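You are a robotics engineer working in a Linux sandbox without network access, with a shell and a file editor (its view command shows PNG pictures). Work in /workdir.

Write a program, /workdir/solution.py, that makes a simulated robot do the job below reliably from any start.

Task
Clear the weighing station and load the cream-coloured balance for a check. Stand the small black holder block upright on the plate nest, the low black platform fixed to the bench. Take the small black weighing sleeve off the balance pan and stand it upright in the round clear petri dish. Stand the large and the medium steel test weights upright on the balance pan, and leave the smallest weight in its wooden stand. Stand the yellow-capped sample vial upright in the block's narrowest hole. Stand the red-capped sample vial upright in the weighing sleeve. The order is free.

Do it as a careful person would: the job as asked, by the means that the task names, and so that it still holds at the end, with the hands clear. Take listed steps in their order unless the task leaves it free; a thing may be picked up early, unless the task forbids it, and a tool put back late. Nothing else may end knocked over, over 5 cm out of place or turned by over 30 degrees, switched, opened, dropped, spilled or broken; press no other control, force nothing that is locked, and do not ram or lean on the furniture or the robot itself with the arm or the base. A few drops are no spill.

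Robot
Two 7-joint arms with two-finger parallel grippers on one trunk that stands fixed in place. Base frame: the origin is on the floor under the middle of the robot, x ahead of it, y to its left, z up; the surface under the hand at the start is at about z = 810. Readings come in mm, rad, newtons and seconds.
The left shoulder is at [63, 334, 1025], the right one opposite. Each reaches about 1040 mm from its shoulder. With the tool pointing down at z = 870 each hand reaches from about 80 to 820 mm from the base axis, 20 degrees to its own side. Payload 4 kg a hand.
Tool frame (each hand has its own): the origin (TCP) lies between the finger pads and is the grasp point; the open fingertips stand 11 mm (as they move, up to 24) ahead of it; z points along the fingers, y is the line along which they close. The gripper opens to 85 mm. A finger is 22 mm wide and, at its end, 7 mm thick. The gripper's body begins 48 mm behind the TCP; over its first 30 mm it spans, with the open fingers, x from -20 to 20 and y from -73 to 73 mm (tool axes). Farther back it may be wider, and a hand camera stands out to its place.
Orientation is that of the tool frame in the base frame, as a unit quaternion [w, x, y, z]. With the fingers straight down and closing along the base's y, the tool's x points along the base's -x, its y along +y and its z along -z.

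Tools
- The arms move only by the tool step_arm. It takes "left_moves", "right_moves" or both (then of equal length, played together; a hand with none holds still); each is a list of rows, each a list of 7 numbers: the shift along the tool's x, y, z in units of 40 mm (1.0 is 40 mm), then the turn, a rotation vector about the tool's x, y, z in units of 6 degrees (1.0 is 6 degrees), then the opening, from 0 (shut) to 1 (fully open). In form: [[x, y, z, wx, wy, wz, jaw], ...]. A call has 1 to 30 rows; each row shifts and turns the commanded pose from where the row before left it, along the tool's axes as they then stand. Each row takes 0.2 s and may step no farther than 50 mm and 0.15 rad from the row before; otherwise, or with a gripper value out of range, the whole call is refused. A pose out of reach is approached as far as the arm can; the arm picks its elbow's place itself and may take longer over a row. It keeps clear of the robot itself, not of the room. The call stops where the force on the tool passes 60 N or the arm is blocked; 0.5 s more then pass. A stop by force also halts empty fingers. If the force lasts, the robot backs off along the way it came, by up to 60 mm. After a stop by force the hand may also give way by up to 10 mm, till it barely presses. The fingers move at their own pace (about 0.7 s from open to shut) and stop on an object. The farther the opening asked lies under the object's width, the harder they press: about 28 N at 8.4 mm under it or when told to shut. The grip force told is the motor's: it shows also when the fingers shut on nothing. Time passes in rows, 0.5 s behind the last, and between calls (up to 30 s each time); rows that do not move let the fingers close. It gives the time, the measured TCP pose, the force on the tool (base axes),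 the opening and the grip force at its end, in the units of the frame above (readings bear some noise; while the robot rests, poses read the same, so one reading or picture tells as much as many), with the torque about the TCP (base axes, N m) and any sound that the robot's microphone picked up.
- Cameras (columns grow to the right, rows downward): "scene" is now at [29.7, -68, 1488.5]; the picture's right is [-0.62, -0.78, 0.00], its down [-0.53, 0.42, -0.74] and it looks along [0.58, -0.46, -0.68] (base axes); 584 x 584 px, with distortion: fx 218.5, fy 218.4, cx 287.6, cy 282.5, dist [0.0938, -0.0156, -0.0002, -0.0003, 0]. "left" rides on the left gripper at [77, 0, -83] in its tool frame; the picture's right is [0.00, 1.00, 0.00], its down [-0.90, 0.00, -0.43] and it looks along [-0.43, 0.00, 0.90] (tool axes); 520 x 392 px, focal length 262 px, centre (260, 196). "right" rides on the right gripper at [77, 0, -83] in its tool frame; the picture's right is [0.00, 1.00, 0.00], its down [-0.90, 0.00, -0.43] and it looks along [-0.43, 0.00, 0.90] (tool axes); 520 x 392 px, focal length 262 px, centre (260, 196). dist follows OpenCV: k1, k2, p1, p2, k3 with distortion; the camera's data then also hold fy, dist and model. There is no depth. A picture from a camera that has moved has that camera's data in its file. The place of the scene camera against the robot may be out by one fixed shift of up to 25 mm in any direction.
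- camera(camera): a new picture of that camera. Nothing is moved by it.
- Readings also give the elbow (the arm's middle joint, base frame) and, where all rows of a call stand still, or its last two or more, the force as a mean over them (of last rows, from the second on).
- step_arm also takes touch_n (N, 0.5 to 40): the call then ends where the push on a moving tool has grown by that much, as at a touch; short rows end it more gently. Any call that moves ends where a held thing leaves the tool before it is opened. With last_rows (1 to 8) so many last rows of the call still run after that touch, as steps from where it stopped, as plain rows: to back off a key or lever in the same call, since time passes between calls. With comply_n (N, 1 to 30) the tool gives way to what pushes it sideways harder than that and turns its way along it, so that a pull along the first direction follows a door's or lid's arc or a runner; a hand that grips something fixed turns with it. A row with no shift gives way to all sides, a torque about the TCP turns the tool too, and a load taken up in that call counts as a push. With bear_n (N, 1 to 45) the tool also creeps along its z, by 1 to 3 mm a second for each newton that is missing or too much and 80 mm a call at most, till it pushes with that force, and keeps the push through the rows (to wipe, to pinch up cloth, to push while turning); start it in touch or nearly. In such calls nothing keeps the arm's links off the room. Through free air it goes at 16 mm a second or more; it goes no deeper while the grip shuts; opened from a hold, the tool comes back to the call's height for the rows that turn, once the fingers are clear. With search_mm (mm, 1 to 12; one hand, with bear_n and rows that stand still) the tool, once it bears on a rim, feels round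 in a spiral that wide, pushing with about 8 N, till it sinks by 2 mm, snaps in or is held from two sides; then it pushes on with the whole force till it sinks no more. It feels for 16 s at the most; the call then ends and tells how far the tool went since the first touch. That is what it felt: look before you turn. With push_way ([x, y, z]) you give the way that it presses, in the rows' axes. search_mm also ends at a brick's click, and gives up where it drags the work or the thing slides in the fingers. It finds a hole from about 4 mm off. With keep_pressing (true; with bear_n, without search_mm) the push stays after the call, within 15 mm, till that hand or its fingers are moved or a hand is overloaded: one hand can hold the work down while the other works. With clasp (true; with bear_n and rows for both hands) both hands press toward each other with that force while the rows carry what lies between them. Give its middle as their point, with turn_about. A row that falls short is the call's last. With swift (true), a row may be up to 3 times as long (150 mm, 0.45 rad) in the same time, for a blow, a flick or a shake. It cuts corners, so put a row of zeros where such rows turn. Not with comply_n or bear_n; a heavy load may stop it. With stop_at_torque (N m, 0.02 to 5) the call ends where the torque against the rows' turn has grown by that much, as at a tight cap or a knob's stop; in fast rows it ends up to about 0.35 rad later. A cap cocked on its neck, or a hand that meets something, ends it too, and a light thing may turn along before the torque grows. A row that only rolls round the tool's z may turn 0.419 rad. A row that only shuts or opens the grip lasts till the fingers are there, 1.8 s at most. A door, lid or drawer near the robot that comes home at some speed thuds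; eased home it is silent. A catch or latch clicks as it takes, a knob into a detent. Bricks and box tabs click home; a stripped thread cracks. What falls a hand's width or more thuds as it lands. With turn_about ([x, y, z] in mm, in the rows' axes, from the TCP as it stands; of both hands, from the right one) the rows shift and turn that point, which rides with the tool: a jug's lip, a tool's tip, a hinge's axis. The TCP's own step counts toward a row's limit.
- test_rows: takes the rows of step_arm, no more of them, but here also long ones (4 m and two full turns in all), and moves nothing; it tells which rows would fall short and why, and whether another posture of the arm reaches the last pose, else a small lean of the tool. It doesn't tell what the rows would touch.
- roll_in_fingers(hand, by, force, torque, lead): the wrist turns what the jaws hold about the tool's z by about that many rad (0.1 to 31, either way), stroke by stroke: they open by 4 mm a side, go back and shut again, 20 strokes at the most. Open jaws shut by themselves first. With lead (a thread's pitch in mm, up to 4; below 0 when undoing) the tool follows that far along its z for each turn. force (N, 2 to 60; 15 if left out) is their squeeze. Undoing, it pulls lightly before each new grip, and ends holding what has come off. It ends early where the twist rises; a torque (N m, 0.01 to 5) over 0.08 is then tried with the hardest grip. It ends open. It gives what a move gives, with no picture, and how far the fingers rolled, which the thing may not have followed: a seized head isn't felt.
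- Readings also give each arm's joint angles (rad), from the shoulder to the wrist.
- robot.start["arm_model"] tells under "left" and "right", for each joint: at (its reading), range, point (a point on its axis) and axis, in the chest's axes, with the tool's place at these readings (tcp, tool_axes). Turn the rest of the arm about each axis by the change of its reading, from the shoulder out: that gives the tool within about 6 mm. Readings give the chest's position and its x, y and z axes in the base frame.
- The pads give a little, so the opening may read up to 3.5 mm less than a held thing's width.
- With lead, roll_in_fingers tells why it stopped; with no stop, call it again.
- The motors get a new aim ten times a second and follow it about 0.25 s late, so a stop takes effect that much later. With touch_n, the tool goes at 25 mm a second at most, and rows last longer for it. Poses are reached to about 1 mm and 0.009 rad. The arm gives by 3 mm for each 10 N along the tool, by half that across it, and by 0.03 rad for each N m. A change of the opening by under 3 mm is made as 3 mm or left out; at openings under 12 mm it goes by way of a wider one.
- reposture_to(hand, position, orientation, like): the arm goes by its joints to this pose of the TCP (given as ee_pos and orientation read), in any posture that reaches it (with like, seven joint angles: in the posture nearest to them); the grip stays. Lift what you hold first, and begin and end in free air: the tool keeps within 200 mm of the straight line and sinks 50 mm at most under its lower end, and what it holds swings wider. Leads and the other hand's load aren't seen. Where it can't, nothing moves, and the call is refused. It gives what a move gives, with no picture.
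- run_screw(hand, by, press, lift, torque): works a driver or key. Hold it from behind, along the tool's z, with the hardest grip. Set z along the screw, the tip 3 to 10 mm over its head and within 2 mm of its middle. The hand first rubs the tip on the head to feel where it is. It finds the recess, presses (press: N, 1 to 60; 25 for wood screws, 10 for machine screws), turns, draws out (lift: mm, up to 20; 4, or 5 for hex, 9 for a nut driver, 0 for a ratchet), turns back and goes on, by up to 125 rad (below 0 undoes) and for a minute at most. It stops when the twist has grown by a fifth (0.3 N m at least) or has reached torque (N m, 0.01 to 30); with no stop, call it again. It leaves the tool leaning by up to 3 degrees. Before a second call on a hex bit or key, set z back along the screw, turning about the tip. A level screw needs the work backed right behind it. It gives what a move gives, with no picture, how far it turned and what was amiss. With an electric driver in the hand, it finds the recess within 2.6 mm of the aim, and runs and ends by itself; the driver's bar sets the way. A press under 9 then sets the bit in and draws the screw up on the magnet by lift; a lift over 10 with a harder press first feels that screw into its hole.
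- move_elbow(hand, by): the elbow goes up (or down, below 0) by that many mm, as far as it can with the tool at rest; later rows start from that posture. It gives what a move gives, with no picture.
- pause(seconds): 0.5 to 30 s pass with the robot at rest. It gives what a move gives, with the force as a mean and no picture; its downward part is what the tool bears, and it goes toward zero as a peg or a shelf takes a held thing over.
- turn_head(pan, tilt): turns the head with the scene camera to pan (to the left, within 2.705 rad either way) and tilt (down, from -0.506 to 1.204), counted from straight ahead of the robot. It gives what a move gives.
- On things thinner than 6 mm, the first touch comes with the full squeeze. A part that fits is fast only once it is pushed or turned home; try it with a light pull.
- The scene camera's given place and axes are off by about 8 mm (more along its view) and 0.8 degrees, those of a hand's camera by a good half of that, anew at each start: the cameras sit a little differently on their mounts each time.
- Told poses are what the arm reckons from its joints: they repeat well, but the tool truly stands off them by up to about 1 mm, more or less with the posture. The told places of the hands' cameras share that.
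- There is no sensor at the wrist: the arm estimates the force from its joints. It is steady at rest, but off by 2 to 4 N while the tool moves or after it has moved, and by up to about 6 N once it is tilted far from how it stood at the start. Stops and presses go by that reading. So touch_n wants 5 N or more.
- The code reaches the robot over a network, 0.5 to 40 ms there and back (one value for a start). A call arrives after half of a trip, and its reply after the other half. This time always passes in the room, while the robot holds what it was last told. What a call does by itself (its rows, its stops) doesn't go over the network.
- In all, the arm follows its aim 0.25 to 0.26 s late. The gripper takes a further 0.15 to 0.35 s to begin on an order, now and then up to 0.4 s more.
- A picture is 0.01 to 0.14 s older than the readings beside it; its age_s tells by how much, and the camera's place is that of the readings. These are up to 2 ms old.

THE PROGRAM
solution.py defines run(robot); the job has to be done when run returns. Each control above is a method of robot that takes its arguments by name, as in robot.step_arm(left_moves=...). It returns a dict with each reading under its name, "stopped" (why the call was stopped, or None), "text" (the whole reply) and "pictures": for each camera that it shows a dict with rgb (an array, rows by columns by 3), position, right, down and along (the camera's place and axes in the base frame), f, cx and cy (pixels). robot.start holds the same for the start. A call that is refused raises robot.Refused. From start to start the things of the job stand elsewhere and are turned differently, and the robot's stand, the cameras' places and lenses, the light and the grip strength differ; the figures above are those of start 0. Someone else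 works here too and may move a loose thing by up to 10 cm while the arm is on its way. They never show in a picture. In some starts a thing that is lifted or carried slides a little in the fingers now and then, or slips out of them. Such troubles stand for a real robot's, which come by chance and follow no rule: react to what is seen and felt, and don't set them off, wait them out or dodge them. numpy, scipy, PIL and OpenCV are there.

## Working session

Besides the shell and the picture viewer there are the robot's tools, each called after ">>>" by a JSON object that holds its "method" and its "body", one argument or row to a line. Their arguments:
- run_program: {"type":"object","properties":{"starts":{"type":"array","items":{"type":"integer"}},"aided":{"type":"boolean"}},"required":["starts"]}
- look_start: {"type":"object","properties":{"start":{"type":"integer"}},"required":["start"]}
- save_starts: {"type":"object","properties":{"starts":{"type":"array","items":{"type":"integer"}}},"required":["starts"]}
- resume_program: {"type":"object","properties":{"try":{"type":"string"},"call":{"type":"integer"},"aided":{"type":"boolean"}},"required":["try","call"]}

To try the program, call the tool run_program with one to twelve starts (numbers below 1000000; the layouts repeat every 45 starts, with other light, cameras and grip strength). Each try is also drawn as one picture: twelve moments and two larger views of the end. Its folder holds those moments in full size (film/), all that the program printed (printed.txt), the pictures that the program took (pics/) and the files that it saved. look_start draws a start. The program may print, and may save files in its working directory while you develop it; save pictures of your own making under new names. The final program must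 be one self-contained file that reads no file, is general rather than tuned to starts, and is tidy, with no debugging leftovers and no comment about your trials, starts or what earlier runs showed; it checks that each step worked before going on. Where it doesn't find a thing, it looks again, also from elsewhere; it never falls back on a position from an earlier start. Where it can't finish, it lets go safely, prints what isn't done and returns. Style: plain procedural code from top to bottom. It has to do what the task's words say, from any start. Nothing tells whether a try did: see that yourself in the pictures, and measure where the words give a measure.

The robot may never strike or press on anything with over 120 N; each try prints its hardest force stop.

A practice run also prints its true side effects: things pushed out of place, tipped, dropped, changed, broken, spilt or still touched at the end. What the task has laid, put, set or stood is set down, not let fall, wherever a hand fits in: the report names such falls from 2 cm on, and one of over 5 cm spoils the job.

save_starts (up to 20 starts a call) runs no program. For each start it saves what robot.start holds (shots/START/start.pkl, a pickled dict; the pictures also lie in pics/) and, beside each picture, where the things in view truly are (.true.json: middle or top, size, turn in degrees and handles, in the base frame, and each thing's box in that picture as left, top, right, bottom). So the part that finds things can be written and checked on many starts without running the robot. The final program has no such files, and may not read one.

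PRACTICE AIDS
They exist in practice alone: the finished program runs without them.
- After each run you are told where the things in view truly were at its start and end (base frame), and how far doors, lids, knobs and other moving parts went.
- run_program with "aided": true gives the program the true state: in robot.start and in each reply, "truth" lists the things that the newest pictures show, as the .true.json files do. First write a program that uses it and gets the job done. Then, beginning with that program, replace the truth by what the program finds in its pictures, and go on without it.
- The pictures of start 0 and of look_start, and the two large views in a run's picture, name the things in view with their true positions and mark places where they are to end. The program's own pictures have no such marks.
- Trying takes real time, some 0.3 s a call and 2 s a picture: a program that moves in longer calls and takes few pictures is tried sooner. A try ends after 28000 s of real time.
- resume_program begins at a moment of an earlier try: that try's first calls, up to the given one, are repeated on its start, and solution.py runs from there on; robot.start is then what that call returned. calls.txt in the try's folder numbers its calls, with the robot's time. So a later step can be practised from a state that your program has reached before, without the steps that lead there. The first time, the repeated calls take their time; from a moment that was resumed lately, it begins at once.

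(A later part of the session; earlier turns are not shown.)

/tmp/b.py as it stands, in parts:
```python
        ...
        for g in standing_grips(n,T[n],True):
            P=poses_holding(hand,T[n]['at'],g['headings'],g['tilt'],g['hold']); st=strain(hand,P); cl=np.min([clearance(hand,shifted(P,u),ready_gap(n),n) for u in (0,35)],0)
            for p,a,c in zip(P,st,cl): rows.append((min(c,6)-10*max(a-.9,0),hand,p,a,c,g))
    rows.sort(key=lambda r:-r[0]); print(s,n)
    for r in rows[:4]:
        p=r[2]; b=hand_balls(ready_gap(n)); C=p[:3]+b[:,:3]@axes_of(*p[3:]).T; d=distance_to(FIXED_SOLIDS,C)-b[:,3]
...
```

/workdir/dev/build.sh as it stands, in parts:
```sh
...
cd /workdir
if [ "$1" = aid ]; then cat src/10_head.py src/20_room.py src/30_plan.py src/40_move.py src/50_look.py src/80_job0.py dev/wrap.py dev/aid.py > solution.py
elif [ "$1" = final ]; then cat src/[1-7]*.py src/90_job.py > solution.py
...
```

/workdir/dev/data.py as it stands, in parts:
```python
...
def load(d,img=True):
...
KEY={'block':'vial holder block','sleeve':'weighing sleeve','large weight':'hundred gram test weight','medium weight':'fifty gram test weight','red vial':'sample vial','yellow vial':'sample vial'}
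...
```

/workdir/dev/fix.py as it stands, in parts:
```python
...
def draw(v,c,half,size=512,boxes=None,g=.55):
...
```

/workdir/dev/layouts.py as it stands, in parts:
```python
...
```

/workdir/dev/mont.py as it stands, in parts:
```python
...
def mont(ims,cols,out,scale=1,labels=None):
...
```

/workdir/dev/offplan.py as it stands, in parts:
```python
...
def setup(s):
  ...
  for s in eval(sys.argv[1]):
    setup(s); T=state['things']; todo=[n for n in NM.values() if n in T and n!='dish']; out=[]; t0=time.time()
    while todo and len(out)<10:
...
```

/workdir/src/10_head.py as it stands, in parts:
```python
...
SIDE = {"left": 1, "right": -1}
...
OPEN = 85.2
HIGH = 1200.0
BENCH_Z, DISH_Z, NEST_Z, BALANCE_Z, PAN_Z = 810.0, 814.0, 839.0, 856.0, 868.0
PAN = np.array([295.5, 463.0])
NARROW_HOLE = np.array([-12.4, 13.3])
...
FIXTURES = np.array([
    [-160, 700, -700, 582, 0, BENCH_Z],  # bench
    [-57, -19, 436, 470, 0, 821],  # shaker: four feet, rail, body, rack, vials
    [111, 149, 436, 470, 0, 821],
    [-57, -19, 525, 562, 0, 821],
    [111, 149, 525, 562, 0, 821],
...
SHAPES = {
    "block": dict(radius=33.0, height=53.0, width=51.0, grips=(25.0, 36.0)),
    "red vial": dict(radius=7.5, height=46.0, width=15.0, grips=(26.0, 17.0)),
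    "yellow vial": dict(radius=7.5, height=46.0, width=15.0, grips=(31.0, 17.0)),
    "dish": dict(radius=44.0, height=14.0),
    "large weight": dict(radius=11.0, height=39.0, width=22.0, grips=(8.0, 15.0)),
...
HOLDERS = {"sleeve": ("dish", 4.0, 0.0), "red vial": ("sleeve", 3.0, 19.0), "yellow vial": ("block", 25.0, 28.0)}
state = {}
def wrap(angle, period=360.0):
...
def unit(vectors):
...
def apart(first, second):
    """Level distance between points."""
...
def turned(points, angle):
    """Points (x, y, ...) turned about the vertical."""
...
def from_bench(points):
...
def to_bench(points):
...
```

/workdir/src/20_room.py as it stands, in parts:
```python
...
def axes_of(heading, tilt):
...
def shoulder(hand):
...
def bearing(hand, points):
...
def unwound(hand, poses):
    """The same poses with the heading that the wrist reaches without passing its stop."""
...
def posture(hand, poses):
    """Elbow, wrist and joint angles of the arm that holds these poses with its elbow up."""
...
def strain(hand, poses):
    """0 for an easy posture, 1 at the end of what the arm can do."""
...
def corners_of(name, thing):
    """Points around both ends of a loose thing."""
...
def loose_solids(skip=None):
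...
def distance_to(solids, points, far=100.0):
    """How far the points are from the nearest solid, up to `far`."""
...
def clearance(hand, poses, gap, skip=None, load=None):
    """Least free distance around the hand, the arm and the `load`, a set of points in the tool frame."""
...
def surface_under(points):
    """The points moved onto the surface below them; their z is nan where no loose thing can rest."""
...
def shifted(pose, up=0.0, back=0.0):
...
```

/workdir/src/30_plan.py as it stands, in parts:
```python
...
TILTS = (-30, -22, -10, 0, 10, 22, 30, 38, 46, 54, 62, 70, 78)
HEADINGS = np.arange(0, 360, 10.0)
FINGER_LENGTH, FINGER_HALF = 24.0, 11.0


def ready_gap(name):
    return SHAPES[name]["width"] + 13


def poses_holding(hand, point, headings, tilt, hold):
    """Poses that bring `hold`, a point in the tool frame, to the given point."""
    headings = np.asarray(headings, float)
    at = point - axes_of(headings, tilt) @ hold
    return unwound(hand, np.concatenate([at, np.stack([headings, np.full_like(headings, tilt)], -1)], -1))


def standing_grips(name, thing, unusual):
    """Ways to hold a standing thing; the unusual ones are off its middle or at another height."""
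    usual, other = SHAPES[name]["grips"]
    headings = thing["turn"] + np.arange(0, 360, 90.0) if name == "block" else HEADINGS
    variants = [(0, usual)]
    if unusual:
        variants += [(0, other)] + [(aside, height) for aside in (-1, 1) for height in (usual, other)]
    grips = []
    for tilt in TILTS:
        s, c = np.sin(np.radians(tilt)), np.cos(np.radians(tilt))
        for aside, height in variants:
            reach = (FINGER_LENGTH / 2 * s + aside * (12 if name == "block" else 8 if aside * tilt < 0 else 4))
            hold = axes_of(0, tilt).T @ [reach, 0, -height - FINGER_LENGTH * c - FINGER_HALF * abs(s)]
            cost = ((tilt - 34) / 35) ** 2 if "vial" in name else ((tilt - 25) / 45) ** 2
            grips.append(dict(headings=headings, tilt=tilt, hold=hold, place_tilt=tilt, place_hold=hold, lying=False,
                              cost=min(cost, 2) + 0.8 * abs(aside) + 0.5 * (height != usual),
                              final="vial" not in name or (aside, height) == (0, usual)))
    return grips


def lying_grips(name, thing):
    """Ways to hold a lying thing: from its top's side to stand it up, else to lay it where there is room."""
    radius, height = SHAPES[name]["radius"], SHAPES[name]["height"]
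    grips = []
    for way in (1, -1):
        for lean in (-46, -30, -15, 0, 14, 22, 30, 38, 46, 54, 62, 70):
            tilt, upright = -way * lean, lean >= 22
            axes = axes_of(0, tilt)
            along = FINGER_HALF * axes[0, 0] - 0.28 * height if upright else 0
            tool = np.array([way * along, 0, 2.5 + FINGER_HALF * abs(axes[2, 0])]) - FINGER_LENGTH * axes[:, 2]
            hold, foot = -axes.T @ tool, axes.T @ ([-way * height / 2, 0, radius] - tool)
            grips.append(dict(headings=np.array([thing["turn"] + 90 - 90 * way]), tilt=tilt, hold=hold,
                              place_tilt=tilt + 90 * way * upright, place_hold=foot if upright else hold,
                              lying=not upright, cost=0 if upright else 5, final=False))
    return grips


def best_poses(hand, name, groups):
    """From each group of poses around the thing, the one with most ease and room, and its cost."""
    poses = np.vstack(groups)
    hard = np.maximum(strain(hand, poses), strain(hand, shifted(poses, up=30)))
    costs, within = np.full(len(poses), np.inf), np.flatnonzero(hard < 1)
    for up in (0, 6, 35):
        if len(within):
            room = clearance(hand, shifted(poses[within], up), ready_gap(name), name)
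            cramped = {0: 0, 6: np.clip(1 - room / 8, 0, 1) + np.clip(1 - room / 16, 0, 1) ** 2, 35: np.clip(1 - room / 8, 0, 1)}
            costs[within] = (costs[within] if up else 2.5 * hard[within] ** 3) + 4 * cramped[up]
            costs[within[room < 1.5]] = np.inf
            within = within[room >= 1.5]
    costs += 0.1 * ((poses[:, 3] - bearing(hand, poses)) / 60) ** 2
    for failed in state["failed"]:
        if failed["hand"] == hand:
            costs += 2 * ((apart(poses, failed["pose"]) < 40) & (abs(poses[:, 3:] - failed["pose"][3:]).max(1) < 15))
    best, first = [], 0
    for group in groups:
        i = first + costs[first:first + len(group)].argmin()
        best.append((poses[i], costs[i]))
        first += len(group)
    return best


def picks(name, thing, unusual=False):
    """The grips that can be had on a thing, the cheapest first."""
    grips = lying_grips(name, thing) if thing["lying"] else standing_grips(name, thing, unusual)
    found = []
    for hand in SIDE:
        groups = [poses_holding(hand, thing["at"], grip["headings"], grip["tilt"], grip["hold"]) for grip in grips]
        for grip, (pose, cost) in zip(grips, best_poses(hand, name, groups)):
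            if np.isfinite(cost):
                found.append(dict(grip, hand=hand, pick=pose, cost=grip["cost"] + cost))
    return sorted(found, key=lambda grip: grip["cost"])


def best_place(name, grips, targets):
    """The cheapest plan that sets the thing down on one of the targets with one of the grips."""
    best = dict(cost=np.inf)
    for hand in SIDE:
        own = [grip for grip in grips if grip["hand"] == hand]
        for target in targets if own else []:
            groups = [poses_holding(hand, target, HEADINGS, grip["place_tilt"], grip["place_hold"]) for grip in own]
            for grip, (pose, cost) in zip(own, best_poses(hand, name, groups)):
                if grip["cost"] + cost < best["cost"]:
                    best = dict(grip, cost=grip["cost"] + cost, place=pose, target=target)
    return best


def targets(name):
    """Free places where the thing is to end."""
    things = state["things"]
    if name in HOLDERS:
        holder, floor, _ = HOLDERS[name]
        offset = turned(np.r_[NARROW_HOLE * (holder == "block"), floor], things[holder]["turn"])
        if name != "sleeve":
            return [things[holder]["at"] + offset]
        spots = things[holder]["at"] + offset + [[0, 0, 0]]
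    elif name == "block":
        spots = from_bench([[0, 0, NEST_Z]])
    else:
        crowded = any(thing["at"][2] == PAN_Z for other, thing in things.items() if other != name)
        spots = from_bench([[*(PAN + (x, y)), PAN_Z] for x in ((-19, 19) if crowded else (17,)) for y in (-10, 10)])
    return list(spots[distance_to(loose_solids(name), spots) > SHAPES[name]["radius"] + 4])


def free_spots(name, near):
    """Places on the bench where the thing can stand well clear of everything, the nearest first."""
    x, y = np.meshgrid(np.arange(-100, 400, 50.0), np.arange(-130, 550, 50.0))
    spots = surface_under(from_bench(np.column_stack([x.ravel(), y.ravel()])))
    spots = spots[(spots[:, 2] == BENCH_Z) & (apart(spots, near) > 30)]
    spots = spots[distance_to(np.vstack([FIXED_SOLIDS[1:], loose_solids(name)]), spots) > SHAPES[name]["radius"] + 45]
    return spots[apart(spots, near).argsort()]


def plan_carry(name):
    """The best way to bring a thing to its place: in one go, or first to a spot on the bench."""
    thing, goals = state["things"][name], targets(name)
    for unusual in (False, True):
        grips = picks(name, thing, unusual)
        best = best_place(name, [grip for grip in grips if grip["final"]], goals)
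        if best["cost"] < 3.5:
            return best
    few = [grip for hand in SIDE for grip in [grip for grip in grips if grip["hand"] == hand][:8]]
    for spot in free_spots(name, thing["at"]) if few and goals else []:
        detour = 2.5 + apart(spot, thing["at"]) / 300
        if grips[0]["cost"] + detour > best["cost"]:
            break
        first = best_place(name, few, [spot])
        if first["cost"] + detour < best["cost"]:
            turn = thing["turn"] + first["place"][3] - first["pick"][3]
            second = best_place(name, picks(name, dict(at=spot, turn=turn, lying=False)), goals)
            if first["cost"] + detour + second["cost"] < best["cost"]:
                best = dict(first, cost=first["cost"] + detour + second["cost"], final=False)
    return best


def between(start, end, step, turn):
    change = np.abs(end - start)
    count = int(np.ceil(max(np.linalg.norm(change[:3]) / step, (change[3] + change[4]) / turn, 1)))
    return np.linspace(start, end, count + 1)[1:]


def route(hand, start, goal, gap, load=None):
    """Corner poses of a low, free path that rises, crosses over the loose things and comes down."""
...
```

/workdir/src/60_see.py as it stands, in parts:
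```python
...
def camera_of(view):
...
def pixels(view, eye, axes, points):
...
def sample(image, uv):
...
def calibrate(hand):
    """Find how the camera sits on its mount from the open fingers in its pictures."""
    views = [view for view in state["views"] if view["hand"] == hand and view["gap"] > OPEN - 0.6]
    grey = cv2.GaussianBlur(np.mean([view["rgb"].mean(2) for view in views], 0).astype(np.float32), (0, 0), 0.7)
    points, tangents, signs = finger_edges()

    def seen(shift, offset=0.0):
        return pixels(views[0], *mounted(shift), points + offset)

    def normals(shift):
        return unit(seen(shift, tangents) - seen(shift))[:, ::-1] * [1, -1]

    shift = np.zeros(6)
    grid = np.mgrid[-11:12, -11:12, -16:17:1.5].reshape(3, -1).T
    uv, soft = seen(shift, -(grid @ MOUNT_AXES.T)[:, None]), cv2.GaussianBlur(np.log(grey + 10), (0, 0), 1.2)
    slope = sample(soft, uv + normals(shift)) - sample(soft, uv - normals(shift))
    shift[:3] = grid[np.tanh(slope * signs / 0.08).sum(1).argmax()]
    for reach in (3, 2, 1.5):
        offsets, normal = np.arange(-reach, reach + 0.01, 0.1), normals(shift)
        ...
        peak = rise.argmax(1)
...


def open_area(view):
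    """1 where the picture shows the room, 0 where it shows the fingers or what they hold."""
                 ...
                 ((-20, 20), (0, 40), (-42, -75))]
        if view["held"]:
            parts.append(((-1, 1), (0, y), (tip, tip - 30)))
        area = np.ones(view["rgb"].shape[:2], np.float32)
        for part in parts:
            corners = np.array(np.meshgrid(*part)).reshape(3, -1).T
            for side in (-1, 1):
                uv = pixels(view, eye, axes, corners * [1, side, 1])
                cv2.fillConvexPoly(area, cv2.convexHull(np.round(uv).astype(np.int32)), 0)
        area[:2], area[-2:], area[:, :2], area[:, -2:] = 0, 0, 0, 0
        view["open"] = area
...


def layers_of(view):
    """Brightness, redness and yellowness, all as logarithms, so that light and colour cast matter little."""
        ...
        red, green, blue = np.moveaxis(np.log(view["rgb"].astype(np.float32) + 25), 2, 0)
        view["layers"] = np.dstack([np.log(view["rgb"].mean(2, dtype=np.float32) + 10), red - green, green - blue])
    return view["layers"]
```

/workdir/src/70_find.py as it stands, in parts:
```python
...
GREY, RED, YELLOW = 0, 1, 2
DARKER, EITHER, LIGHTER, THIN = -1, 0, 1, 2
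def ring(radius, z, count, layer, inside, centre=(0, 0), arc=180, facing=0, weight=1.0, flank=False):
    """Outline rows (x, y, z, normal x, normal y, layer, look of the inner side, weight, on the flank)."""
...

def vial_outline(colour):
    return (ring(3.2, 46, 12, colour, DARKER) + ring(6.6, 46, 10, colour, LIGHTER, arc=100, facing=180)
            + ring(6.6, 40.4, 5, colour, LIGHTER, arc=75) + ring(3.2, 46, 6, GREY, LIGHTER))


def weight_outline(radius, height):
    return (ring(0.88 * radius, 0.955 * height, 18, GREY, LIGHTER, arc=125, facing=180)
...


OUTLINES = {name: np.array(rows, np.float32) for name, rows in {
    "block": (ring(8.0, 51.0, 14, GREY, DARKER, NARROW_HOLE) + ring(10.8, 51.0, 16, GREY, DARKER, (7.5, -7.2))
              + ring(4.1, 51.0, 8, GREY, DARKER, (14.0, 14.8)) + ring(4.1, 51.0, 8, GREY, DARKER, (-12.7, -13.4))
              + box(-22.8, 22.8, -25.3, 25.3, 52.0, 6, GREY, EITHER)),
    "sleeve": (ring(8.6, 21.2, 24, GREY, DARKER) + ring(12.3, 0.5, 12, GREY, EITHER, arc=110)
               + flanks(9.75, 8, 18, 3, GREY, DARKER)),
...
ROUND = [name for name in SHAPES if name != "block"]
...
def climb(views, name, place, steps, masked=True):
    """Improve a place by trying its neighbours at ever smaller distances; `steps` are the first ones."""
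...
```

```bash
cd /workdir; python3 - <<'E'
s=open('src/30_plan.py').read()
a=s.index('def ready_gap'); b=s.index('def poses_holding')
s=s[:a]+s[b:]
a=s.index('def standing_grips'); b=s.index('def lying_grips')
s=s[:a]+'''def standing_grips(name, thing, cramped):
    """Ways to hold a standing thing; where room is short, also off its middle or at another height."""
    usual, other = SHAPES[name]["grips"]
    headings = thing["turn"] + np.arange(0, 360, 90.0) if name == "block" else HEADINGS
    grips = []
    for tilt in TILTS:
        s, c = np.sin(np.radians(tilt)), np.cos(np.radians(tilt))
        middle = FINGER_LENGTH / 2 * s
        by_corner = np.sign(tilt) * (FINGER_LENGTH * abs(s) + FINGER_HALF * c - CORNER)
        variants = [(middle, usual, 0.0)]
        for height, extra in ((usual, 0.0), (other, 0.5)) if cramped else ():
            if name == "block":
                variants += [(middle + aside, height, extra + abs(aside) / 15) for aside in (-12, 0, 12) if aside or extra]
                continue
            variants += [(middle, height, extra)] if extra else []
            if tilt and height + 2 * FINGER_HALF * abs(s) - CORNER * abs(s) / c < 0.62 * SHAPES[name]["height"]:
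                variants += [(by_corner, height, extra + 1.6), ((middle + by_corner) / 2, height, extra + 0.6)]
        for ahead, height, extra in variants:
            hold = axes_of(0, tilt).T @ [ahead, 0, -height - FINGER_LENGTH * c - FINGER_HALF * abs(s)]
            cost = min(((tilt - 34) / 35) ** 2 if "vial" in name else ((tilt - 25) / 45) ** 2, 2) + extra
            grips.append(dict(headings=headings, tilt=tilt, hold=hold, place_tilt=tilt, place_hold=hold,
                              lying=False, cost=cost, final="vial" not in name or not extra))
    return grips


'''+s[b:]
s=s.replace("FINGER_LENGTH, FINGER_HALF = 24.0, 11.0","FINGER_LENGTH, FINGER_HALF, CORNER = 24.0, 11.0, 4.5")
s=s.replace("def best_poses(hand, name, groups):","def best_poses(hand, name, groups, gap):").replace("ready_gap(name), name)","gap, name)")
s=s.replace('''def picks(name, thing, unusual=False):''','''def picks(name, thing, cramped=False):''').replace("standing_grips(name, thing, unusual)\n    found = []","standing_grips(name, thing, cramped)\n    gap, found = SHAPES[name][\"width\"] + (9 if cramped else 14), []")
s=s.replace('''zip(grips, best_poses(hand, name, groups))''','''zip(grips, best_poses(hand, name, groups, gap))''').replace("dict(grip, hand=hand, pick=pose,","dict(grip, hand=hand, pick=pose, gap=gap,")
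s=s.replace('''zip(own, best_poses(hand, name, groups))''','''zip(own, best_poses(hand, name, groups, own[0]["gap"]))''')
s=s.replace('''    for unusual in (False, True):
        grips = picks(name, thing, unusual)''','''    for cramped in (False, True):
        grips = picks(name, thing, cramped)''')
s=s.replace('''            cramped = {0: 0, 6: np.clip(1 - room / 8, 0, 1) + np.clip(1 - room / 16, 0, 1) ** 2, 35: np.clip(1 - room / 8, 0, 1)}
            costs[within] = (costs[within] if up else 2.5 * hard[within] ** 3) + 4 * cramped[up]
''','''            costs[within] += weight * (np.clip(1 - room / 8, 0, 1) + np.clip(1 - room / 16, 0, 1) ** 2)
''').replace('''    costs, within = np.full(len(poses), np.inf), np.flatnonzero(hard < 1)
    for up in (0, 6, 35):''','''    costs, within = np.where(hard < 1, 2.5 * hard ** 3, np.inf), np.flatnonzero(hard < 1)
    for up, weight in ((0, 0), (6, 4), (35, 2)):''')
open('src/30_plan.py','w').write(s)
s=open('/tmp/b.py').read().replace('ready_gap(n)',"SHAPES[n]['width']+9").replace('rows[:4]','rows[:3]')
open('/tmp/b.py','w').write(s+'''
n='yellow vial'
for g in standing_grips(n,T[n],True):
  if g['tilt']>=70:
    P=poses_holding('right',T[n]['at'],[0,5,10],g['tilt'],g['hold']); print(g['tilt'],g['hold'],np.round(100*strain('right',P)),np.linalg.norm(posture('right',P)[1]-shoulder('right'),axis=1),posture('right',P)[2][1])
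''')
E
python3 /tmp/b.py; python3 -c "
import pickle;m=pickle.load(open('/workdir/shots/39/start.pkl','rb'));print(m['arm_model']['right'],m['chest position'])"
```

```text
2 red vial
   left h 90.0 t -30.0 strain 0.47 clear 6.7 [ 6.9  0.  46. ] ball [-7.5 15.3 20.6  3.5] [ 46.3 552.2 839.2]
   left h 90.0 t -22.0 strain 0.47 clear 6.5 [ 2.6  0.  45.7] ball [-7.5 15.3 20.6  3.5] [ 46.3 552.  837. ]
   left h -90.00000000000003 t 38.0 strain 0.22 clear 6.8 [-11.4   0.   45.3] ball [ 7.5 15.3 20.6  3.5] [ 15.7 552.3 841. ]
42 red vial
   left h 15.0 t -30.0 strain 0.00 clear 3.2 [ 6.9  0.  46. ] ball [ -7.5 -15.3  20.6   3.5] [137.7 508.4 839.2]
   left h -165.0 t 30.0 strain 0.70 clear 3.2 [-6.9  0.  46. ] ball [ 7.5 15.3 20.6  3.5] [137.7 508.4 839.2]
   left h 15.0 t -22.0 strain 0.00 clear 1.2 [ 2.6  0.  45.7] ball [ -6.   21.  -15.9   8. ] [161.4 477.2 870.3]
29 medium weight
   right h -84.99999999999999 t -22.0 strain 0.00 clear 7.7 [ 0.8  0.  41.1] ball [-7.5 16.8 20.5  3.5] [-25.2 439.7 832.2]
   right h -75.00000000000003 t -22.0 strain 0.00 clear 7.7 [ 0.8  0.  41.1] ball [-7.5 16.8 20.5  3.5] [-24.7 436.8 832.2]
   right h -94.99999999999999 t -22.0 strain 0.00 clear 5.6 [ 0.8  0.  41.1] ball [ 7.5 16.8 20.5  3.5] [-26.4 428.8 826.6]
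39 block
   right h -9.0 t 10.0 strain 0.78 clear 5.4 [-20.5   0.   58.9] ball [ -36.  -10. -103.   22.] [ 25.1  87.4 966.7]
   right h -99.0 t 70.0 strain 0.50 clear 5.0 [-33.    0.   36.8] ball [  0.   55.5 -31.9   8. ] [ 20.  132.  864.5]
   right h -99.0 t 70.0 strain 0.49 clear 5.0 [-43.3   0.   40.5] ball [  0.   55.5 -31.9   8. ] [ 20.  132.  875.5]
39 yellow vial
   right h -25.0 t 70.0 strain 1.15 clear 14.9 [-25.9   0.   32.7] ball [ -36.   10. -103.   22.] [ 140.2 -129.1  846.9]
   right h -25.0 t 78.0 strain 1.17 clear 11.0 [-43.3   0.   21.2] ball [ -36.   10. -103.   22.] [ 150.1 -133.7  843. ]
   right h -25.0 t 70.0 strain 1.20 clear 14.9 [-27.7   0.   27.7] ball [ -36.   10. -103.   22.] [ 144.9 -131.3  846.9]
70 [-42.7   0.   27.5] [111. 109. 111.] [742.5 740.7 742.2] [ 0.1  1.6  0.   0.   0.   0.2 -0. ]
70 [-29.5   0.   22.8] [113. 111. 112.] [743.8 742.  743.4] [ 0.1  1.7  0.   0.   0.   0.2 -0. ]
70 [-25.9   0.   32.7] [102.  99. 101.] [733.4 731.5 733. ] [ 0.1  1.6  0.   0.2  0.1  0.1 -0.1]
70 [-27.7   0.   27.7] [107. 105. 107.] [738.6 736.7 738.2] [ 0.1  1.7  0.   0.   0.   0.2 -0. ]
78 [-43.3   0.   21.2] [104. 101. 103.] [735.3 733.4 734.9] [ 0.1  1.7  0.   0.1  2.7  0.  -2.7]
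78 [-29.6   0.   18.3] [106. 104. 105.] [737.4 735.5 737. ] [ 0.1  1.7  0.   0.   0.2  0.  -0.2]
78 [-27.6   0.   27.6] [96. 94. 95.] [728.1 726.1 727.6] [ 0.1  1.6  0.   0.3  3.1  0.1 -3.1]
78 [-28.6   0.   22.9] [101.  99. 100.] [732.7 730.8 732.3] [ 0.1  1.6  0.   0.2  3.1  0.1 -3.1]
{'at': [-0.61575, 0.3536, -1.29207, 1.55806, 0.34086, 1.48754, 2.45201], 'range': [[-3.05433, 3.05433], [-2.19911, 2.19911], [-3.05433, 3.05433], [0.03491, 2.53073], [-3.05433, 3.05433], [-2.04204, 2.04204], [-3.05433, 3.05433]], 'point': [[60.0, -330.0, -128.4], [56.9, -334.4, 0.0], [112.7, -381.7, 197.4], [168.5, -419.0, 396.9], [325.2, -282.2, 381.6], [406.5, -215.0, 372.8], [406.5, -214.9, 205.3]], 'axis': [[0.0, 0.0, 1.0], [0.5775, 0.8164, 0.0], [-0.2826, 0.2, -0.9382], [-0.5775, 0.7455, 0.3329], [-0.7694, -0.6333, 0.0834], [-0.6355, 0.7721, -0.0004], [-0.0001, 0.0004, 1.0]], 'slides': [False, False, False, False, False, False, False], 'tcp': [406.5, -215.0, 63.3], 'tool_axes': [[-1.0, 0.0009, -0.0001], [0.0009, 1.0, -0.0004], [0.0001, -0.0004, -1.0]]} [-0.1, -0.1, 1024.8]
```

```bash
cd /workdir; python3 - <<'E'
s=open('src/30_plan.py').read()
s=s.replace('''HEADINGS = np.arange(0, 360, 10.0)
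''','')
s=s.replace('''    """Poses that bring `hold`, a point in the tool frame, to the given point."""
    headings = np.asarray(headings, float)
''','''    """Poses that bring `hold`, a point in the tool frame, to the given point; without headings, from all sides."""
    headings = bearing(hand, point) + np.arange(-150, 151, 10.0) if headings is None else np.asarray(headings, float)
''').replace('if name == "block" else HEADINGS','if name == "block" else None').replace("target, HEADINGS,","target, None,")
a=s.index('def targets'); b=s.index('def free_spots')
s=s[:a]+'''def seat(name):
    """Where the thing's foot belongs in its holder, as the holder stands now."""
    holder, floor, _ = HOLDERS[name]
    stand = state["things"][holder]
    return stand["at"] + turned(np.r_[NARROW_HOLE * (holder == "block"), floor], stand["turn"])


def in_place(name):
    things = state["things"]
    if name not in things or things[name]["lying"]:
        return False
    at = things[name]["at"]
    if name in HOLDERS:
        return in_place(HOLDERS[name][0]) and apart(at, seat(name)) < (31 if name == "sleeve" else 5) and abs(at[2] - seat(name)[2]) < 5
    if name == "block":
        return at[2] == NEST_Z and (abs(to_bench(at)[:2]) < [30, 14]).all()
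    return name == "dish" or at[2] == PAN_Z and (abs(to_bench(at)[:2] - PAN) < [30, 22]).all()


def targets(name):
    """Free places where the thing is to end."""
    if name in HOLDERS and not in_place(HOLDERS[name][0]):
        return [from_bench([0, 0, NEST_Z + 25])]
    if "vial" in name:
        return [seat(name)]
    if name == "sleeve":
        spots = seat(name) + [[0, 0, 0]]
    elif name == "block":
        spots = from_bench([[0, 0, NEST_Z]])
    else:
        crowded = any(thing["at"][2] == PAN_Z for other, thing in state["things"].items() if other != name)
        spots = from_bench([[*(PAN + (x, y)), PAN_Z] for x in ((-19, 19) if crowded else (17,)) for y in (-10, 10)])
    return list(spots[distance_to(loose_solids(name), spots) > SHAPES[name]["radius"] + 4])


'''+s[b:]
s=s.replace('''    thing, goals = state["things"][name], targets(name)
''','''    thing, goals = state["things"][name], targets(name)
    ready = name not in HOLDERS or in_place(HOLDERS[name][0])
''').replace('''[grip for grip in grips if grip["final"]]''','''[grip for grip in grips if grip["final"] and ready]''')
s=s.replace('''def between(start''','''def next_carry():
    """The thing to move next and its plan: first what lies or is hard to reach, then what is easiest."""
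    things, choices = state["things"], []
    for name in [name for name in things if not in_place(name)]:
        urgent = things[name]["lying"] or min(apart(things[name]["at"], shoulder(hand)) for hand in SIDE) > 990
        waits = name in HOLDERS and not in_place(HOLDERS[name][0])
        waits |= "weight" in name and "sleeve" in things and things["sleeve"]["at"][2] == PAN_Z
        if urgent or not waits:
            plan = plan_carry(name)
            if np.isfinite(plan["cost"]):
                choices.append((plan["cost"] - 20 * urgent + 2 * state["tries"][name], name, plan))
    return min(choices, key=lambda choice: choice[0])[1:] if choices else (None, None)


def between(start''')
open('src/30_plan.py','w').write(s)
s=open('dev/offplan.py').read()
a=s.index("    setup(s); T=")
s=s[:a]+'''    setup(s); T=state['things']; out=[]; t0=time.time(); state['tries']={n:0 for n in SHAPES}
    for _ in range(12):
        n,p=next_carry()
        if n is None: break
        th=T.pop(n); load=(corners_of(n,th)-p['pick'][:3])@axes_of(*p['pick'][3:])
        r=route(p['hand'],shifted(p['pick'],15),shifted(p['place'],50),SHAPES[n]['width'],load)
        if p['cost']>2.5 or r is None: out.append(f"{n[:3]}:{p['hand'][0]}{p['pick'][4]:.0f}/{p['cost']:.1f}"+('' if p['final'] else 'R')+(' NOROUTE' if r is None else ''))
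        T[n]=dict(at=p['target'],turn=th['turn']+p['place'][3]-p['pick'][3],lying=False)
    out+=['FAIL '+n for n in T if not in_place(n)]
    if out: print(s,int(state['bench'][2]),' '.join(out),'%.0fs'%(time.time()-t0),flush=True)
'''
open('dev/offplan.py','w').write(s)
E
(python3 dev/offplan.py "range(0,45,2)" & python3 dev/offplan.py "range(1,45,2)"; wait)
```

```text
1 45 yel:r30/2.7 1s
3 45 blo:l38/3.6R 3s
2 0 red:l38/8.8R 3s
5 45 blo:l38/3.3R 2s
7 45 blo:l38/3.6R 3s
10 45 blo:r10/3.9 2s
14 0 blo:r-22/3.6 2s
16 90 red:l30/3.3 1s
18 0 red:r22/2.7 1s
15 45 blo:l46/3.7R 4s
17 0 red:r22/2.7 1s
19 0 med:r-22/2.6 1s
26 0 red:r22/2.5 1s
21 45 blo:l38/3.3R yel:r62/3.1 3s
27 45 blo:l22/3.2R yel:r62/4.3 3s
29 45 med:r-22/4.0 1s
39 45 red:r54/2.8 blo:r10/5.7 FAIL yellow vial 2s
42 45 yel:l70/9.2R red:l30/15.0R 7s
41 45 blo:l10/3.6R 2s
```

```bash
cd /workdir; cat > /tmp/b.py <<'E'
import sys; sys.argv=['']; 
exec(open('/workdir/dev/offplan.py').read().split("if __name__")[0])
setup(39); T=state['things']; n='yellow vial'; print({k:to_bench(t['at']) for k,t in T.items()})
for g in standing_grips(n,T[n],True):
  if g['tilt']>=70:
    P=poses_holding('right',T[n]['at'],[bearing('right',T[n]['at'])],g['tilt'],g['hold']); print(g['tilt'],g['hold'],np.round(100*strain('right',P)),np.round(100*strain('right',shifted(P,30))),clearance('right',P,24,n))
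G=picks(n,T[n],True); print([(g['tilt'],round(g['cost'],1)) for g in G])
for sp in free_spots(n,T[n]['at'])[:12]: print(to_bench(sp),best_place(n,G,[sp])['cost'],end=';')
E
python3 /tmp/b.py
```

```text
{'block': array([ 66.5,  70.7, 810. ]), 'sleeve': array([286.4, 454.7, 868. ]), 'large weight': array([-13.4, 410.8, 810. ]), 'medium weight': array([ 29., 367., 810.]), 'yellow vial': array([ 263. , -175.4,  810. ]), 'red vial': array([-71.4, 376.9, 810. ]), 'dish': array([255.3, -54.4, 810. ])}
70 [-42.7   0.   27.5] [109.] [108.] [-30.5]
70 [-29.5   0.   22.8] [111.] [108.] [-33.9]
70 [-25.9   0.   32.7] [99.] [97.] [-28.4]
70 [-27.7   0.   27.7] [105.] [103.] [-32.3]
78 [-43.3   0.   21.2] [101.] [98.] [-38.9]
78 [-29.6   0.   18.3] [104.] [99.] [-39.2]
78 [-27.6   0.   27.6] [94.] [92.] [-44.]
78 [-28.6   0.   22.9] [99.] [94.] [-41.5]
[]
[ 350. -130.  810.] inf;[ 150. -130.  810.] inf;[350. -80. 810.] inf;[150. -80. 810.] inf;[ 100. -130.  810.] inf;[350. -30. 810.] inf;[150. -30. 810.] inf;[350.  20. 810.] inf;[  50. -130.  810.] inf;[150.  20. 810.] inf;[250.  70. 810.] inf;[300.  70. 810.] inf;
```

```bash
cd /workdir
cat > src/40_move.py <<'E'
# ---------------------------------------------------------------- moving

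def tool_frame(hand):
    w, x, y, z = state["reading"][hand + "_orientation"]
    return np.array(state["reading"][hand + "_ee_pos"]), Rotation.from_quat([x, y, z, w]).as_matrix()


def pose_now(hand):
    at, axes = tool_frame(hand)
    heading = np.degrees(np.arctan2(axes[0, 1], -axes[1, 1]))
    heading = state["heading"][hand] + wrap(heading - state["heading"][hand])
    return np.r_[at, heading, np.degrees(np.arctan2(axes[2, 0], -axes[2, 2]))]


def finger_gap(hand):
    return state["reading"][hand + "_finger_gap"]


def load_of(hand):
    """Points around what the hand holds, in the tool frame, or None."""
    return state["held"]["load"] if state["held"] and state["held"]["hand"] == hand else None


def play(hand, rows, **options):
    for first in range(0, len(rows), 30):
        chunk = [[float(value) for value in (*row, state["gap"][hand] / OPEN)] for row in rows[first:first + 30]]
        state["reading"] = state["robot"].step_arm(**{hand + "_moves": chunk}, **options)
        if state["reading"]["stopped"]:
            return False
    return True


def move(hand, pose, step=36.0, rest=0, **options):
    """Go straight to the pose; True if the hand got there."""
    at, axes = tool_frame(hand)
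    rows = []
    for point in between(pose_now(hand), pose, step, 7.0):
        ahead = axes_of(point[3], point[4])
        spin = np.degrees(Rotation.from_matrix(axes.T @ ahead).as_rotvec())
        rows.append(np.r_[axes.T @ (point[:3] - at) / 40, spin / 6])
        at, axes = point[:3], ahead
    went = play(hand, rows + [np.zeros(6)] * rest, **options)
    state["heading"][hand] = pose[3] if went else pose_now(hand)[3]
    return went and np.abs(pose_now(hand) - pose).max() < 7


def move_exactly(hand, pose):
    went = move(hand, pose, step=15, rest=2)
    for _ in range(3):
        if went and apart(pose_now(hand), pose) > 0.35:
            went = move(hand, pose, rest=2)
    return went


def set_fingers(hand, gap):
    if gap != state["gap"][hand]:
        state["gap"][hand] = gap
        play(hand, [np.zeros(6)] * 4)


def still_held(hand):
    """Whether the fingers, once they have had time to shut further, are still kept apart by the load."""
    if state["reading"]["stopped"]:
        play(hand, [np.zeros(6)] * 4)
    return finger_gap(hand) > 0.6 * SHAPES[state["held"]["name"]]["width"]


def wound_up(hand):
    joints = np.array(state["reading"][hand + "_joint angles"])
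    plain = posture(hand, pose_now(hand))[2]
    return abs(joints - plain)[[0, 2]].max() > 1.2 or plain[5] > 0.5 and abs(joints - plain)[[4, 6]].max() > 1.6


def straighten_arm(hand):
    """Bring an arm that stands high above the room back to its plain elbow-up posture."""
    pose = pose_now(hand)
    x, y, z, w = Rotation.from_matrix(axes_of(pose[3], pose[4])).as_quat()
    try:
        state["reading"] = state["robot"].reposture_to(hand=hand, position=pose[:3].tolist(), orientation=[w, x, y, z],
                                                       like=posture(hand, pose)[2].tolist())
    except state["robot"].Refused:
        pass


def raise_elbow(hand):
    sunk = posture(hand, pose_now(hand))[0][2] - state["reading"][hand + "_elbow"][2]
    if sunk > 30:
        try:
            state["reading"] = state["robot"].move_elbow(hand=hand, by=float(sunk))
        except state["robot"].Refused:
            pass


def follow(hand, goal):
    corners = route(hand, pose_now(hand), goal, finger_gap(hand), load_of(hand))
    for pose in corners or []:
        if not move(hand, pose):
            return False
        raise_elbow(hand)
    return corners is not None


def high_pose(hand, direction, radius=500.0, tilt=10.0):
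    return np.r_[shoulder(hand)[:2] + turned([radius, 0], direction), HIGH, direction, tilt]


def swing(hand, goal):
    """Go round the shoulder, above everything in the room."""
    start = bearing(hand, pose_now(hand))
    arc = bearing(hand, goal) - start
    for share in np.linspace(0, 1, 2 + int(abs(arc) / 50))[1:-1]:
        move(hand, high_pose(hand, start + share * arc), step=45)
    return move(hand, goal, step=45)


def rise_high(hand):
    for _ in range(4):
        pose = pose_now(hand)
        if pose[2] > HIGH - 15 or follow(hand, high_pose(hand, bearing(hand, pose))):
            return True
        move(hand, shifted(pose_now(hand), up=40), step=10)
    return False


def park(hand):
    if not state["parked"][hand] and rise_high(hand):
        swing(hand, high_pose(hand, 75.0 * SIDE[hand]))
        if wound_up(hand):
            straighten_arm(hand)
        state["parked"][hand] = True


def travel(hand, goal):
    """Take a hand to a pose by a free path, with the other arm out of the way."""
    park("left" if hand == "right" else "right")
    if state["parked"][hand]:
        state["parked"][hand] = False
        swing(hand, high_pose(hand, bearing(hand, goal)))
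    loaded = load_of(hand) is not None
    if (loaded or not wound_up(hand)) and follow(hand, goal):
        return True
    if loaded and not still_held(hand) or not rise_high(hand):
        return False
    straighten_arm(hand)
    return follow(hand, goal)


E
cat > src/50_look.py <<'E'
# ---------------------------------------------------------------- taking pictures

PITCH = np.radians(25.5)
MOUNT_AT = np.array([77.0, 0.0, -83.5])
MOUNT_AXES = np.array([[0, 1, 0], [-np.cos(PITCH), 0, -np.sin(PITCH)], [-np.sin(PITCH), 0, np.cos(PITCH)]]).T


def told_camera(picture):
    axes = Rotation.from_matrix(np.column_stack([picture["right"], picture["down"], picture["along"]]))
    return np.array(picture["position"]), axes.as_matrix()


def view_of(hand, picture):
    """A hand camera's picture, with the place of the tool when it was taken."""
    eye, eye_axes = told_camera(picture)
    if hand not in state["told mount"]:
        at, axes = tool_frame(hand)
        state["told mount"][hand] = (axes.T @ (eye - at), axes.T @ eye_axes)
    mount_at, mount_axes = state["told mount"][hand]
    axes = eye_axes @ mount_axes.T
    view = dict(hand=hand, rgb=np.asarray(picture["rgb"]), f=picture["f"], centre=np.array([picture["cx"], picture["cy"]]),
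                at=eye - axes @ mount_at, axes=axes, gap=finger_gap(hand), load=load_of(hand))
    if view["gap"] > OPEN - 0.6 and len(state["finger views"][hand]) < 20:
        state["finger views"][hand].append(view)
    return view


def look(hand):
    return view_of(hand, state["robot"].camera(camera=hand)["pictures"][hand])


def hidden(eyes, points):
    """Whether tall equipment stands between the eyes and the points."""
    start = to_bench(points)
    ray = to_bench(eyes) - start
    ray = np.where(abs(ray) < 1e-6, 1e-6, ray)
    blocked = np.zeros(ray.shape[:-1], bool)
    for x0, x1, y0, y1, bottom, top in FIXTURES[(FIXTURES[:, 5] > 855) & (FIXTURES[:, 2] < 600)]:
        low, high = ([x0 + 2, y0 + 2, bottom] - start) / ray, ([x1 - 2, y1 - 2, top - 3] - start) / ray
        blocked |= np.maximum(np.minimum(low, high).max(-1), 0) < np.minimum(np.maximum(low, high).min(-1), 1)
    return blocked


def viewpoint(point, distance, earlier=()):
    """A hand and a pose from which the camera sees the point well, and not as the `earlier` views did."""
    best = (np.inf, None, None)
    for hand in SIDE:
        swivel, tilt, far = (a.ravel() for a in np.meshgrid(np.arange(-105, 106, 15.0), np.arange(-15, 76, 7.5), [1, 1.25, 1.6]))
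        heading = bearing(hand, point) + swivel
        axes = axes_of(heading, tilt)
        eyes = point - distance * far[:, None] * (axes @ MOUNT_AXES @ unit(np.array([0, -0.1, 1])))
        poses = unwound(hand, np.column_stack([eyes - axes @ MOUNT_AT, heading, tilt]))
        hard = strain(hand, poses)
        cost = (hard / 0.7) ** 2 + ((tilt - 22) / 35) ** 2 + (swivel / 100) ** 2 + 2 * (far - 1)
        cost += 0.8 * state["parked"][hand] + 100 * (hard > 0.85) + 100 * (poses[:, 2] < 905)
        cost += 100 * (clearance(hand, poses, OPEN) < 25)
        for offset in ([0, 0, 0], [7, 7, 0], [7, -7, 0], [-7, 7, 0], [-7, -7, 0]):
            cost += 3 * hidden(eyes, point + offset)
        for view in earlier:
            cost += 3 * (np.linalg.norm(unit(eyes - point) - unit(camera_of(view)[0] - point), axis=1) < 0.35)
        if cost.min() < best[0]:
            best = (cost.min(), hand, poses[cost.argmin()])
    return best[1:] if best[0] < 100 else (None, None)


def look_at(point, distance, count=1, earlier=()):
    """Up to `count` views of a point, each from another side."""
    views = []
    for _ in range(count):
        hand, pose = viewpoint(np.asarray(point, float), distance, [*earlier, *views])
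        if hand and travel(hand, pose):
            set_fingers(hand, OPEN)
            views.append(look(hand))
    return views


E
python3 - <<'E'
s=open('/workdir/src/60_see.py').read()
s=s.replace('''    views = [view for view in state["views"] if view["hand"] == hand and view["gap"] > OPEN - 0.6]
''','''    views = state["finger views"][hand]
''')
s=s.replace('''        if view["held"]:
            parts.append(((-1, 1), (0, y), (tip, tip - 30)))
        area = np.ones(view["rgb"].shape[:2], np.float32)
        for part in parts:
            corners = np.array(np.meshgrid(*part)).reshape(3, -1).T
            for side in (-1, 1):
                uv = pixels(view, eye, axes, corners * [1, side, 1])
                cv2.fillConvexPoly(area, cv2.convexHull(np.round(uv).astype(np.int32)), 0)
''','''        bodies = [np.array(np.meshgrid(*part)).reshape(3, -1).T * [1, side, 1] for part in parts for side in (-1, 1)]
        if view["load"] is not None:
            bodies.append(view["load"] + 0.15 * (view["load"] - view["load"].mean(0)))
        area = np.ones(view["rgb"].shape[:2], np.float32)
        for body in bodies:
            cv2.fillConvexPoly(area, cv2.convexHull(np.round(pixels(view, eye, axes, body)).astype(np.int32)), 0)
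''')
s=s.replace('''red - green, green - blue])''','''
                                    red - 1.3 * green + 0.3 * blue, 1.5 * green - blue - 0.5 * red])''').replace("+ 10), \n","+ 10),\n")
open('/workdir/src/60_see.py','w').write(s)
s=open('/workdir/src/70_find.py').read()
a=s.index('def vial_outline'); b=s.index('def weight_outline')
s=s[:a]+'''def vial_outline(colour):
    rows = ring(3.2, 46, 10, colour, DARKER) + ring(6.6, 46, 12, colour, LIGHTER, arc=100, facing=180) + ring(6.6, 40.4, 7, colour, LIGHTER, arc=75)
    return rows + (ring(3.2, 46, 6, GREY, LIGHTER) if colour == RED else ring(6.6, 46, 12, GREY, LIGHTER))


'''+s[b:]
open('/workdir/src/70_find.py','w').write(s)
E
cat > dev/off.py <<'E'
import sys,time; sys.path.insert(0,'/workdir/dev')
from data import *
from mont import mont
exec(''.join(open(f).read() for f in sorted(glob.glob('/workdir/src/[1-8]*.py'))))
np.set_printoptions(suppress=True,precision=2,linewidth=200)
NAMES = {"vial holder block": "block", "weighing sleeve": "sleeve", "petri dish": "dish", "hundred gram test weight": "large weight", "fifty gram test weight": "medium weight"}
def truth_of(v):
    if 'T' in v: return v['T']
    out={}
    for t in v['truth'] or []:
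        n=NAMES.get(t['name']); p=np.array(t.get('centre',t.get('top',[0,0,0])),float)
        if t['name']=='sample vial':
            b=to_bench(p)
            if b[1]<-185 and b[0]<-80: continue
            uv=pixels(v,*camera_of(v),p+[0,0,20*(t.get('tilt',0)<45)])
            if not(12<uv[0]<508 and 12<uv[1]<380): continue
            w=12 if t.get('tilt',0)>45 else 7
            pa=layers_of(v)[max(int(uv[1])-w,0):int(uv[1])+w+1,max(int(uv[0])-w,0):int(uv[0])+w+1]; pa=pa-np.median(layers_of(v)[::9,::9],(0,1))
            r,y=np.percentile(pa[...,1],85),np.percentile(pa[...,2],85)
            if max(r,y)<.12: continue
            n='red vial' if r>y else 'yellow vial'
        if n:
            z=t['foot_top_z'][0] if 'foot_top_z' in t else p[2]-(3 if n=='sleeve' else 4)
            out[n]=np.r_[p[:2],z,t['yaw'],t.get('tilt',0)]
    v['T']=out
    return out
def setup(d):
    D=load(d); state.clear(); V=D['shots']
    state.update({'bench':D['bench'],'mount':{},'things':{},'held':None,'failed':[],'parked':{'left':False,'right':False},'finger views':{},'D':D})
    for h in SIDE:
        rgb=np.ascontiguousarray(cv2.imread(f'{d}/pics/000_{h}.png')[:,:,::-1])
        state['finger views'][h]=[dict(hand=h,rgb=rgb,gap=85.2,f=V[0]['f'],centre=V[0]['centre'])]+[v for v in V[:18] if v['hand']==h and v['gap']>84.6]; calibrate(h)
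    for v in V:
        if 'load' not in v:
            v['load']=None
            c=[t for t in v['truth'] if v['held'] and t['name']==KEY[v['held']]]
            if c:
                t=min(c,key=lambda t:np.linalg.norm(np.array(t.get('centre',t.get('top')))-v['at'])); p=t.get('centre',t.get('top'))
                v['load']=(corners_of(v['held'],dict(at=np.r_[p[:2],t.get('foot_top_z',[p[2]-3])[0]],turn=t['yaw'],lying=False))-v['at'])@v['axes']
    return V
def overlay(v,name,place,half=40,size=256,g=.7,dots=True):
    eye,axes=camera_of(v); o=OUTLINES[name]; p=np.array(place[:3]); turn=np.degrees(np.arctan2(*(eye-p)[1::-1])) if name in ROUND else place[3]
    P=turned(o[:,:3],turn)+p; uv=pixels(v,eye,axes,P); c=uv.mean(0); k=size/2/(half*v['f']/((P.mean(0)-eye)@axes[:,2]))
    im=cv2.warpAffine(v['rgb'],np.array([[k,0,size/2-k*c[0]],[0,k,size/2-k*c[1]]]),(size,size),flags=cv2.INTER_CUBIC); im=(255*(im/255.)**g).astype(np.uint8)
    for q,r in zip((uv-c)*k+size/2,o) if dots else []: cv2.circle(im,tuple(int(round(a*4)) for a in q),4,{-1:(0,160,255),0:(0,255,0),1:(255,60,255),2:(255,255,0)}[int(r[6])],-1,cv2.LINE_AA,2)
    return im
E
cat > /tmp/a.py <<'E'
exec(open('/workdir/dev/off.py').read())
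rng=np.random.default_rng(0); R={}; low={}
for d in sorted(glob.glob('runs/00[78]*')):
    V=setup(d)
    for v in V[15:]:
        eye,axes=camera_of(v); T=truth_of(v)
        for n,t in T.items():
            if n==v['held'] or t[4]>2: continue
            top=t[:3]+[0,0,SHAPES[n]['height']]; dist=np.linalg.norm(top-eye)
            if dist>260: continue
            uv=pixels(v,eye,axes,top)
            if not(30<uv[0]<490 and 30<uv[1]<360) or sample(open_area(v),uv[None,None])[0,0]<1 or hidden(eye,top[None])[0]: continue
            cov=n in('sleeve','block') and any(x['name']=='sample vial' and np.hypot(*(x['centre'][:2]-t[:2]))<25 and x['centre'][2]<t[2]+55 for x in v['truth'])
            st=[3,3,0,3 if n=='block' else 0]; p,s=climb([v],n,t[:4],st); key=n+(' covered' if cov else '')
            R.setdefault(key,[]).append((s,apart(p,t))); low.setdefault(key,[]).append((s,overlay(v,n,p,SHAPES[n]['radius']+16,150),f'{d[14:]}:{v["index"]} {s:.2f} e{apart(p,t):.0f}'))
            for m in SHAPES:
                if m!=n and {m,n}<={'large weight','medium weight','red vial','yellow vial'}: R.setdefault(f'{m} at {n}',[]).append((climb([v],m,t[:4],st)[1]-s,0))
            q=surface_under(t[None,:3]+turned([60,0,0],rng.uniform(0,360)))[0]
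            if np.isfinite(q[2]) and min(apart(q,x) for x in T.values())>45: R.setdefault(n+' absent',[]).append((climb([v],n,np.r_[q,t[3]],st)[1],0))
for k in sorted(R):
    r=np.array(R[k]); print(k,len(r),np.percentile(r[:,0],[0,5,50,95,100]),np.percentile(r[:,1],[50,95,100]) if r[:,1].any() else '')
L=[x for k in sorted(low) for x in (sorted(low[k],key=lambda x:x[0])*9)[:9]]
mont([x[1] for x in L],9,'/tmp/m.png',1,[x[2] for x in L])
E
time python3 /tmp/a.py
```

```text
block 106 [0.35 0.51 0.57 0.64 0.66] [1.24 2.49 3.48]
block absent 107 [0.   0.04 0.11 0.16 0.19] 
block covered 14 [0.2  0.26 0.4  0.48 0.5 ] [1.66 4.85 8.55]
dish 73 [0.18 0.28 0.44 0.57 0.64] [1.62 3.35 8.01]
dish absent 63 [0.   0.02 0.07 0.12 0.15] 
large weight 92 [0.2  0.26 0.44 0.51 0.55] [2.49 5.15 6.26]
large weight absent 65 [0.   0.03 0.1  0.17 0.21] 
large weight at medium weight 61 [-0.3  -0.27 -0.18 -0.02  0.03] 
large weight at red vial 73 [-0.43 -0.42 -0.33 -0.16 -0.11] 
large weight at yellow vial 57 [-0.49 -0.43 -0.33 -0.19  0.06] 
medium weight 61 [0.19 0.22 0.44 0.54 0.55] [ 2.1   6.42 10.95]
medium weight absent 50 [0.   0.   0.08 0.17 0.28] 
medium weight at large weight 92 [-0.3  -0.22 -0.13  0.03  0.12] 
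medium weight at red vial 73 [-0.4  -0.34 -0.18 -0.    0.01] 
medium weight at yellow vial 57 [-0.33 -0.27 -0.09  0.04  0.09] 
red vial 73 [0.33 0.37 0.56 0.6  0.61] [1.26 3.5  3.8 ]
red vial absent 65 [0.   0.   0.03 0.07 0.09] 
red vial at large weight 92 [-0.43 -0.41 -0.34 -0.16 -0.13] 
red vial at medium weight 61 [-0.47 -0.44 -0.34 -0.13 -0.1 ] 
red vial at yellow vial 57 [-0.52 -0.5  -0.45 -0.32 -0.17] 
sleeve 74 [0.18 0.39 0.55 0.63 0.68] [ 1.5   3.87 10.36]
sleeve absent 91 [0.   0.   0.12 0.23 0.29] 
sleeve covered 21 [0.13 0.14 0.29 0.43 0.48] [ 9.55 15.49 15.68]
yellow vial 57 [0.22 0.45 0.58 0.63 0.64] [1.07 2.26 3.74]
yellow vial absent 48 [0.   0.   0.04 0.07 0.08] 
yellow vial at large weight 92 [-0.46 -0.42 -0.31 -0.15 -0.12] 
yellow vial at medium weight 61 [-0.46 -0.43 -0.3  -0.13 -0.11] 
yellow vial at red vial 73 [-0.5  -0.49 -0.43 -0.29 -0.25] 
real	0m32.968s
user	0m31.278s
sys	0m1.522s
```

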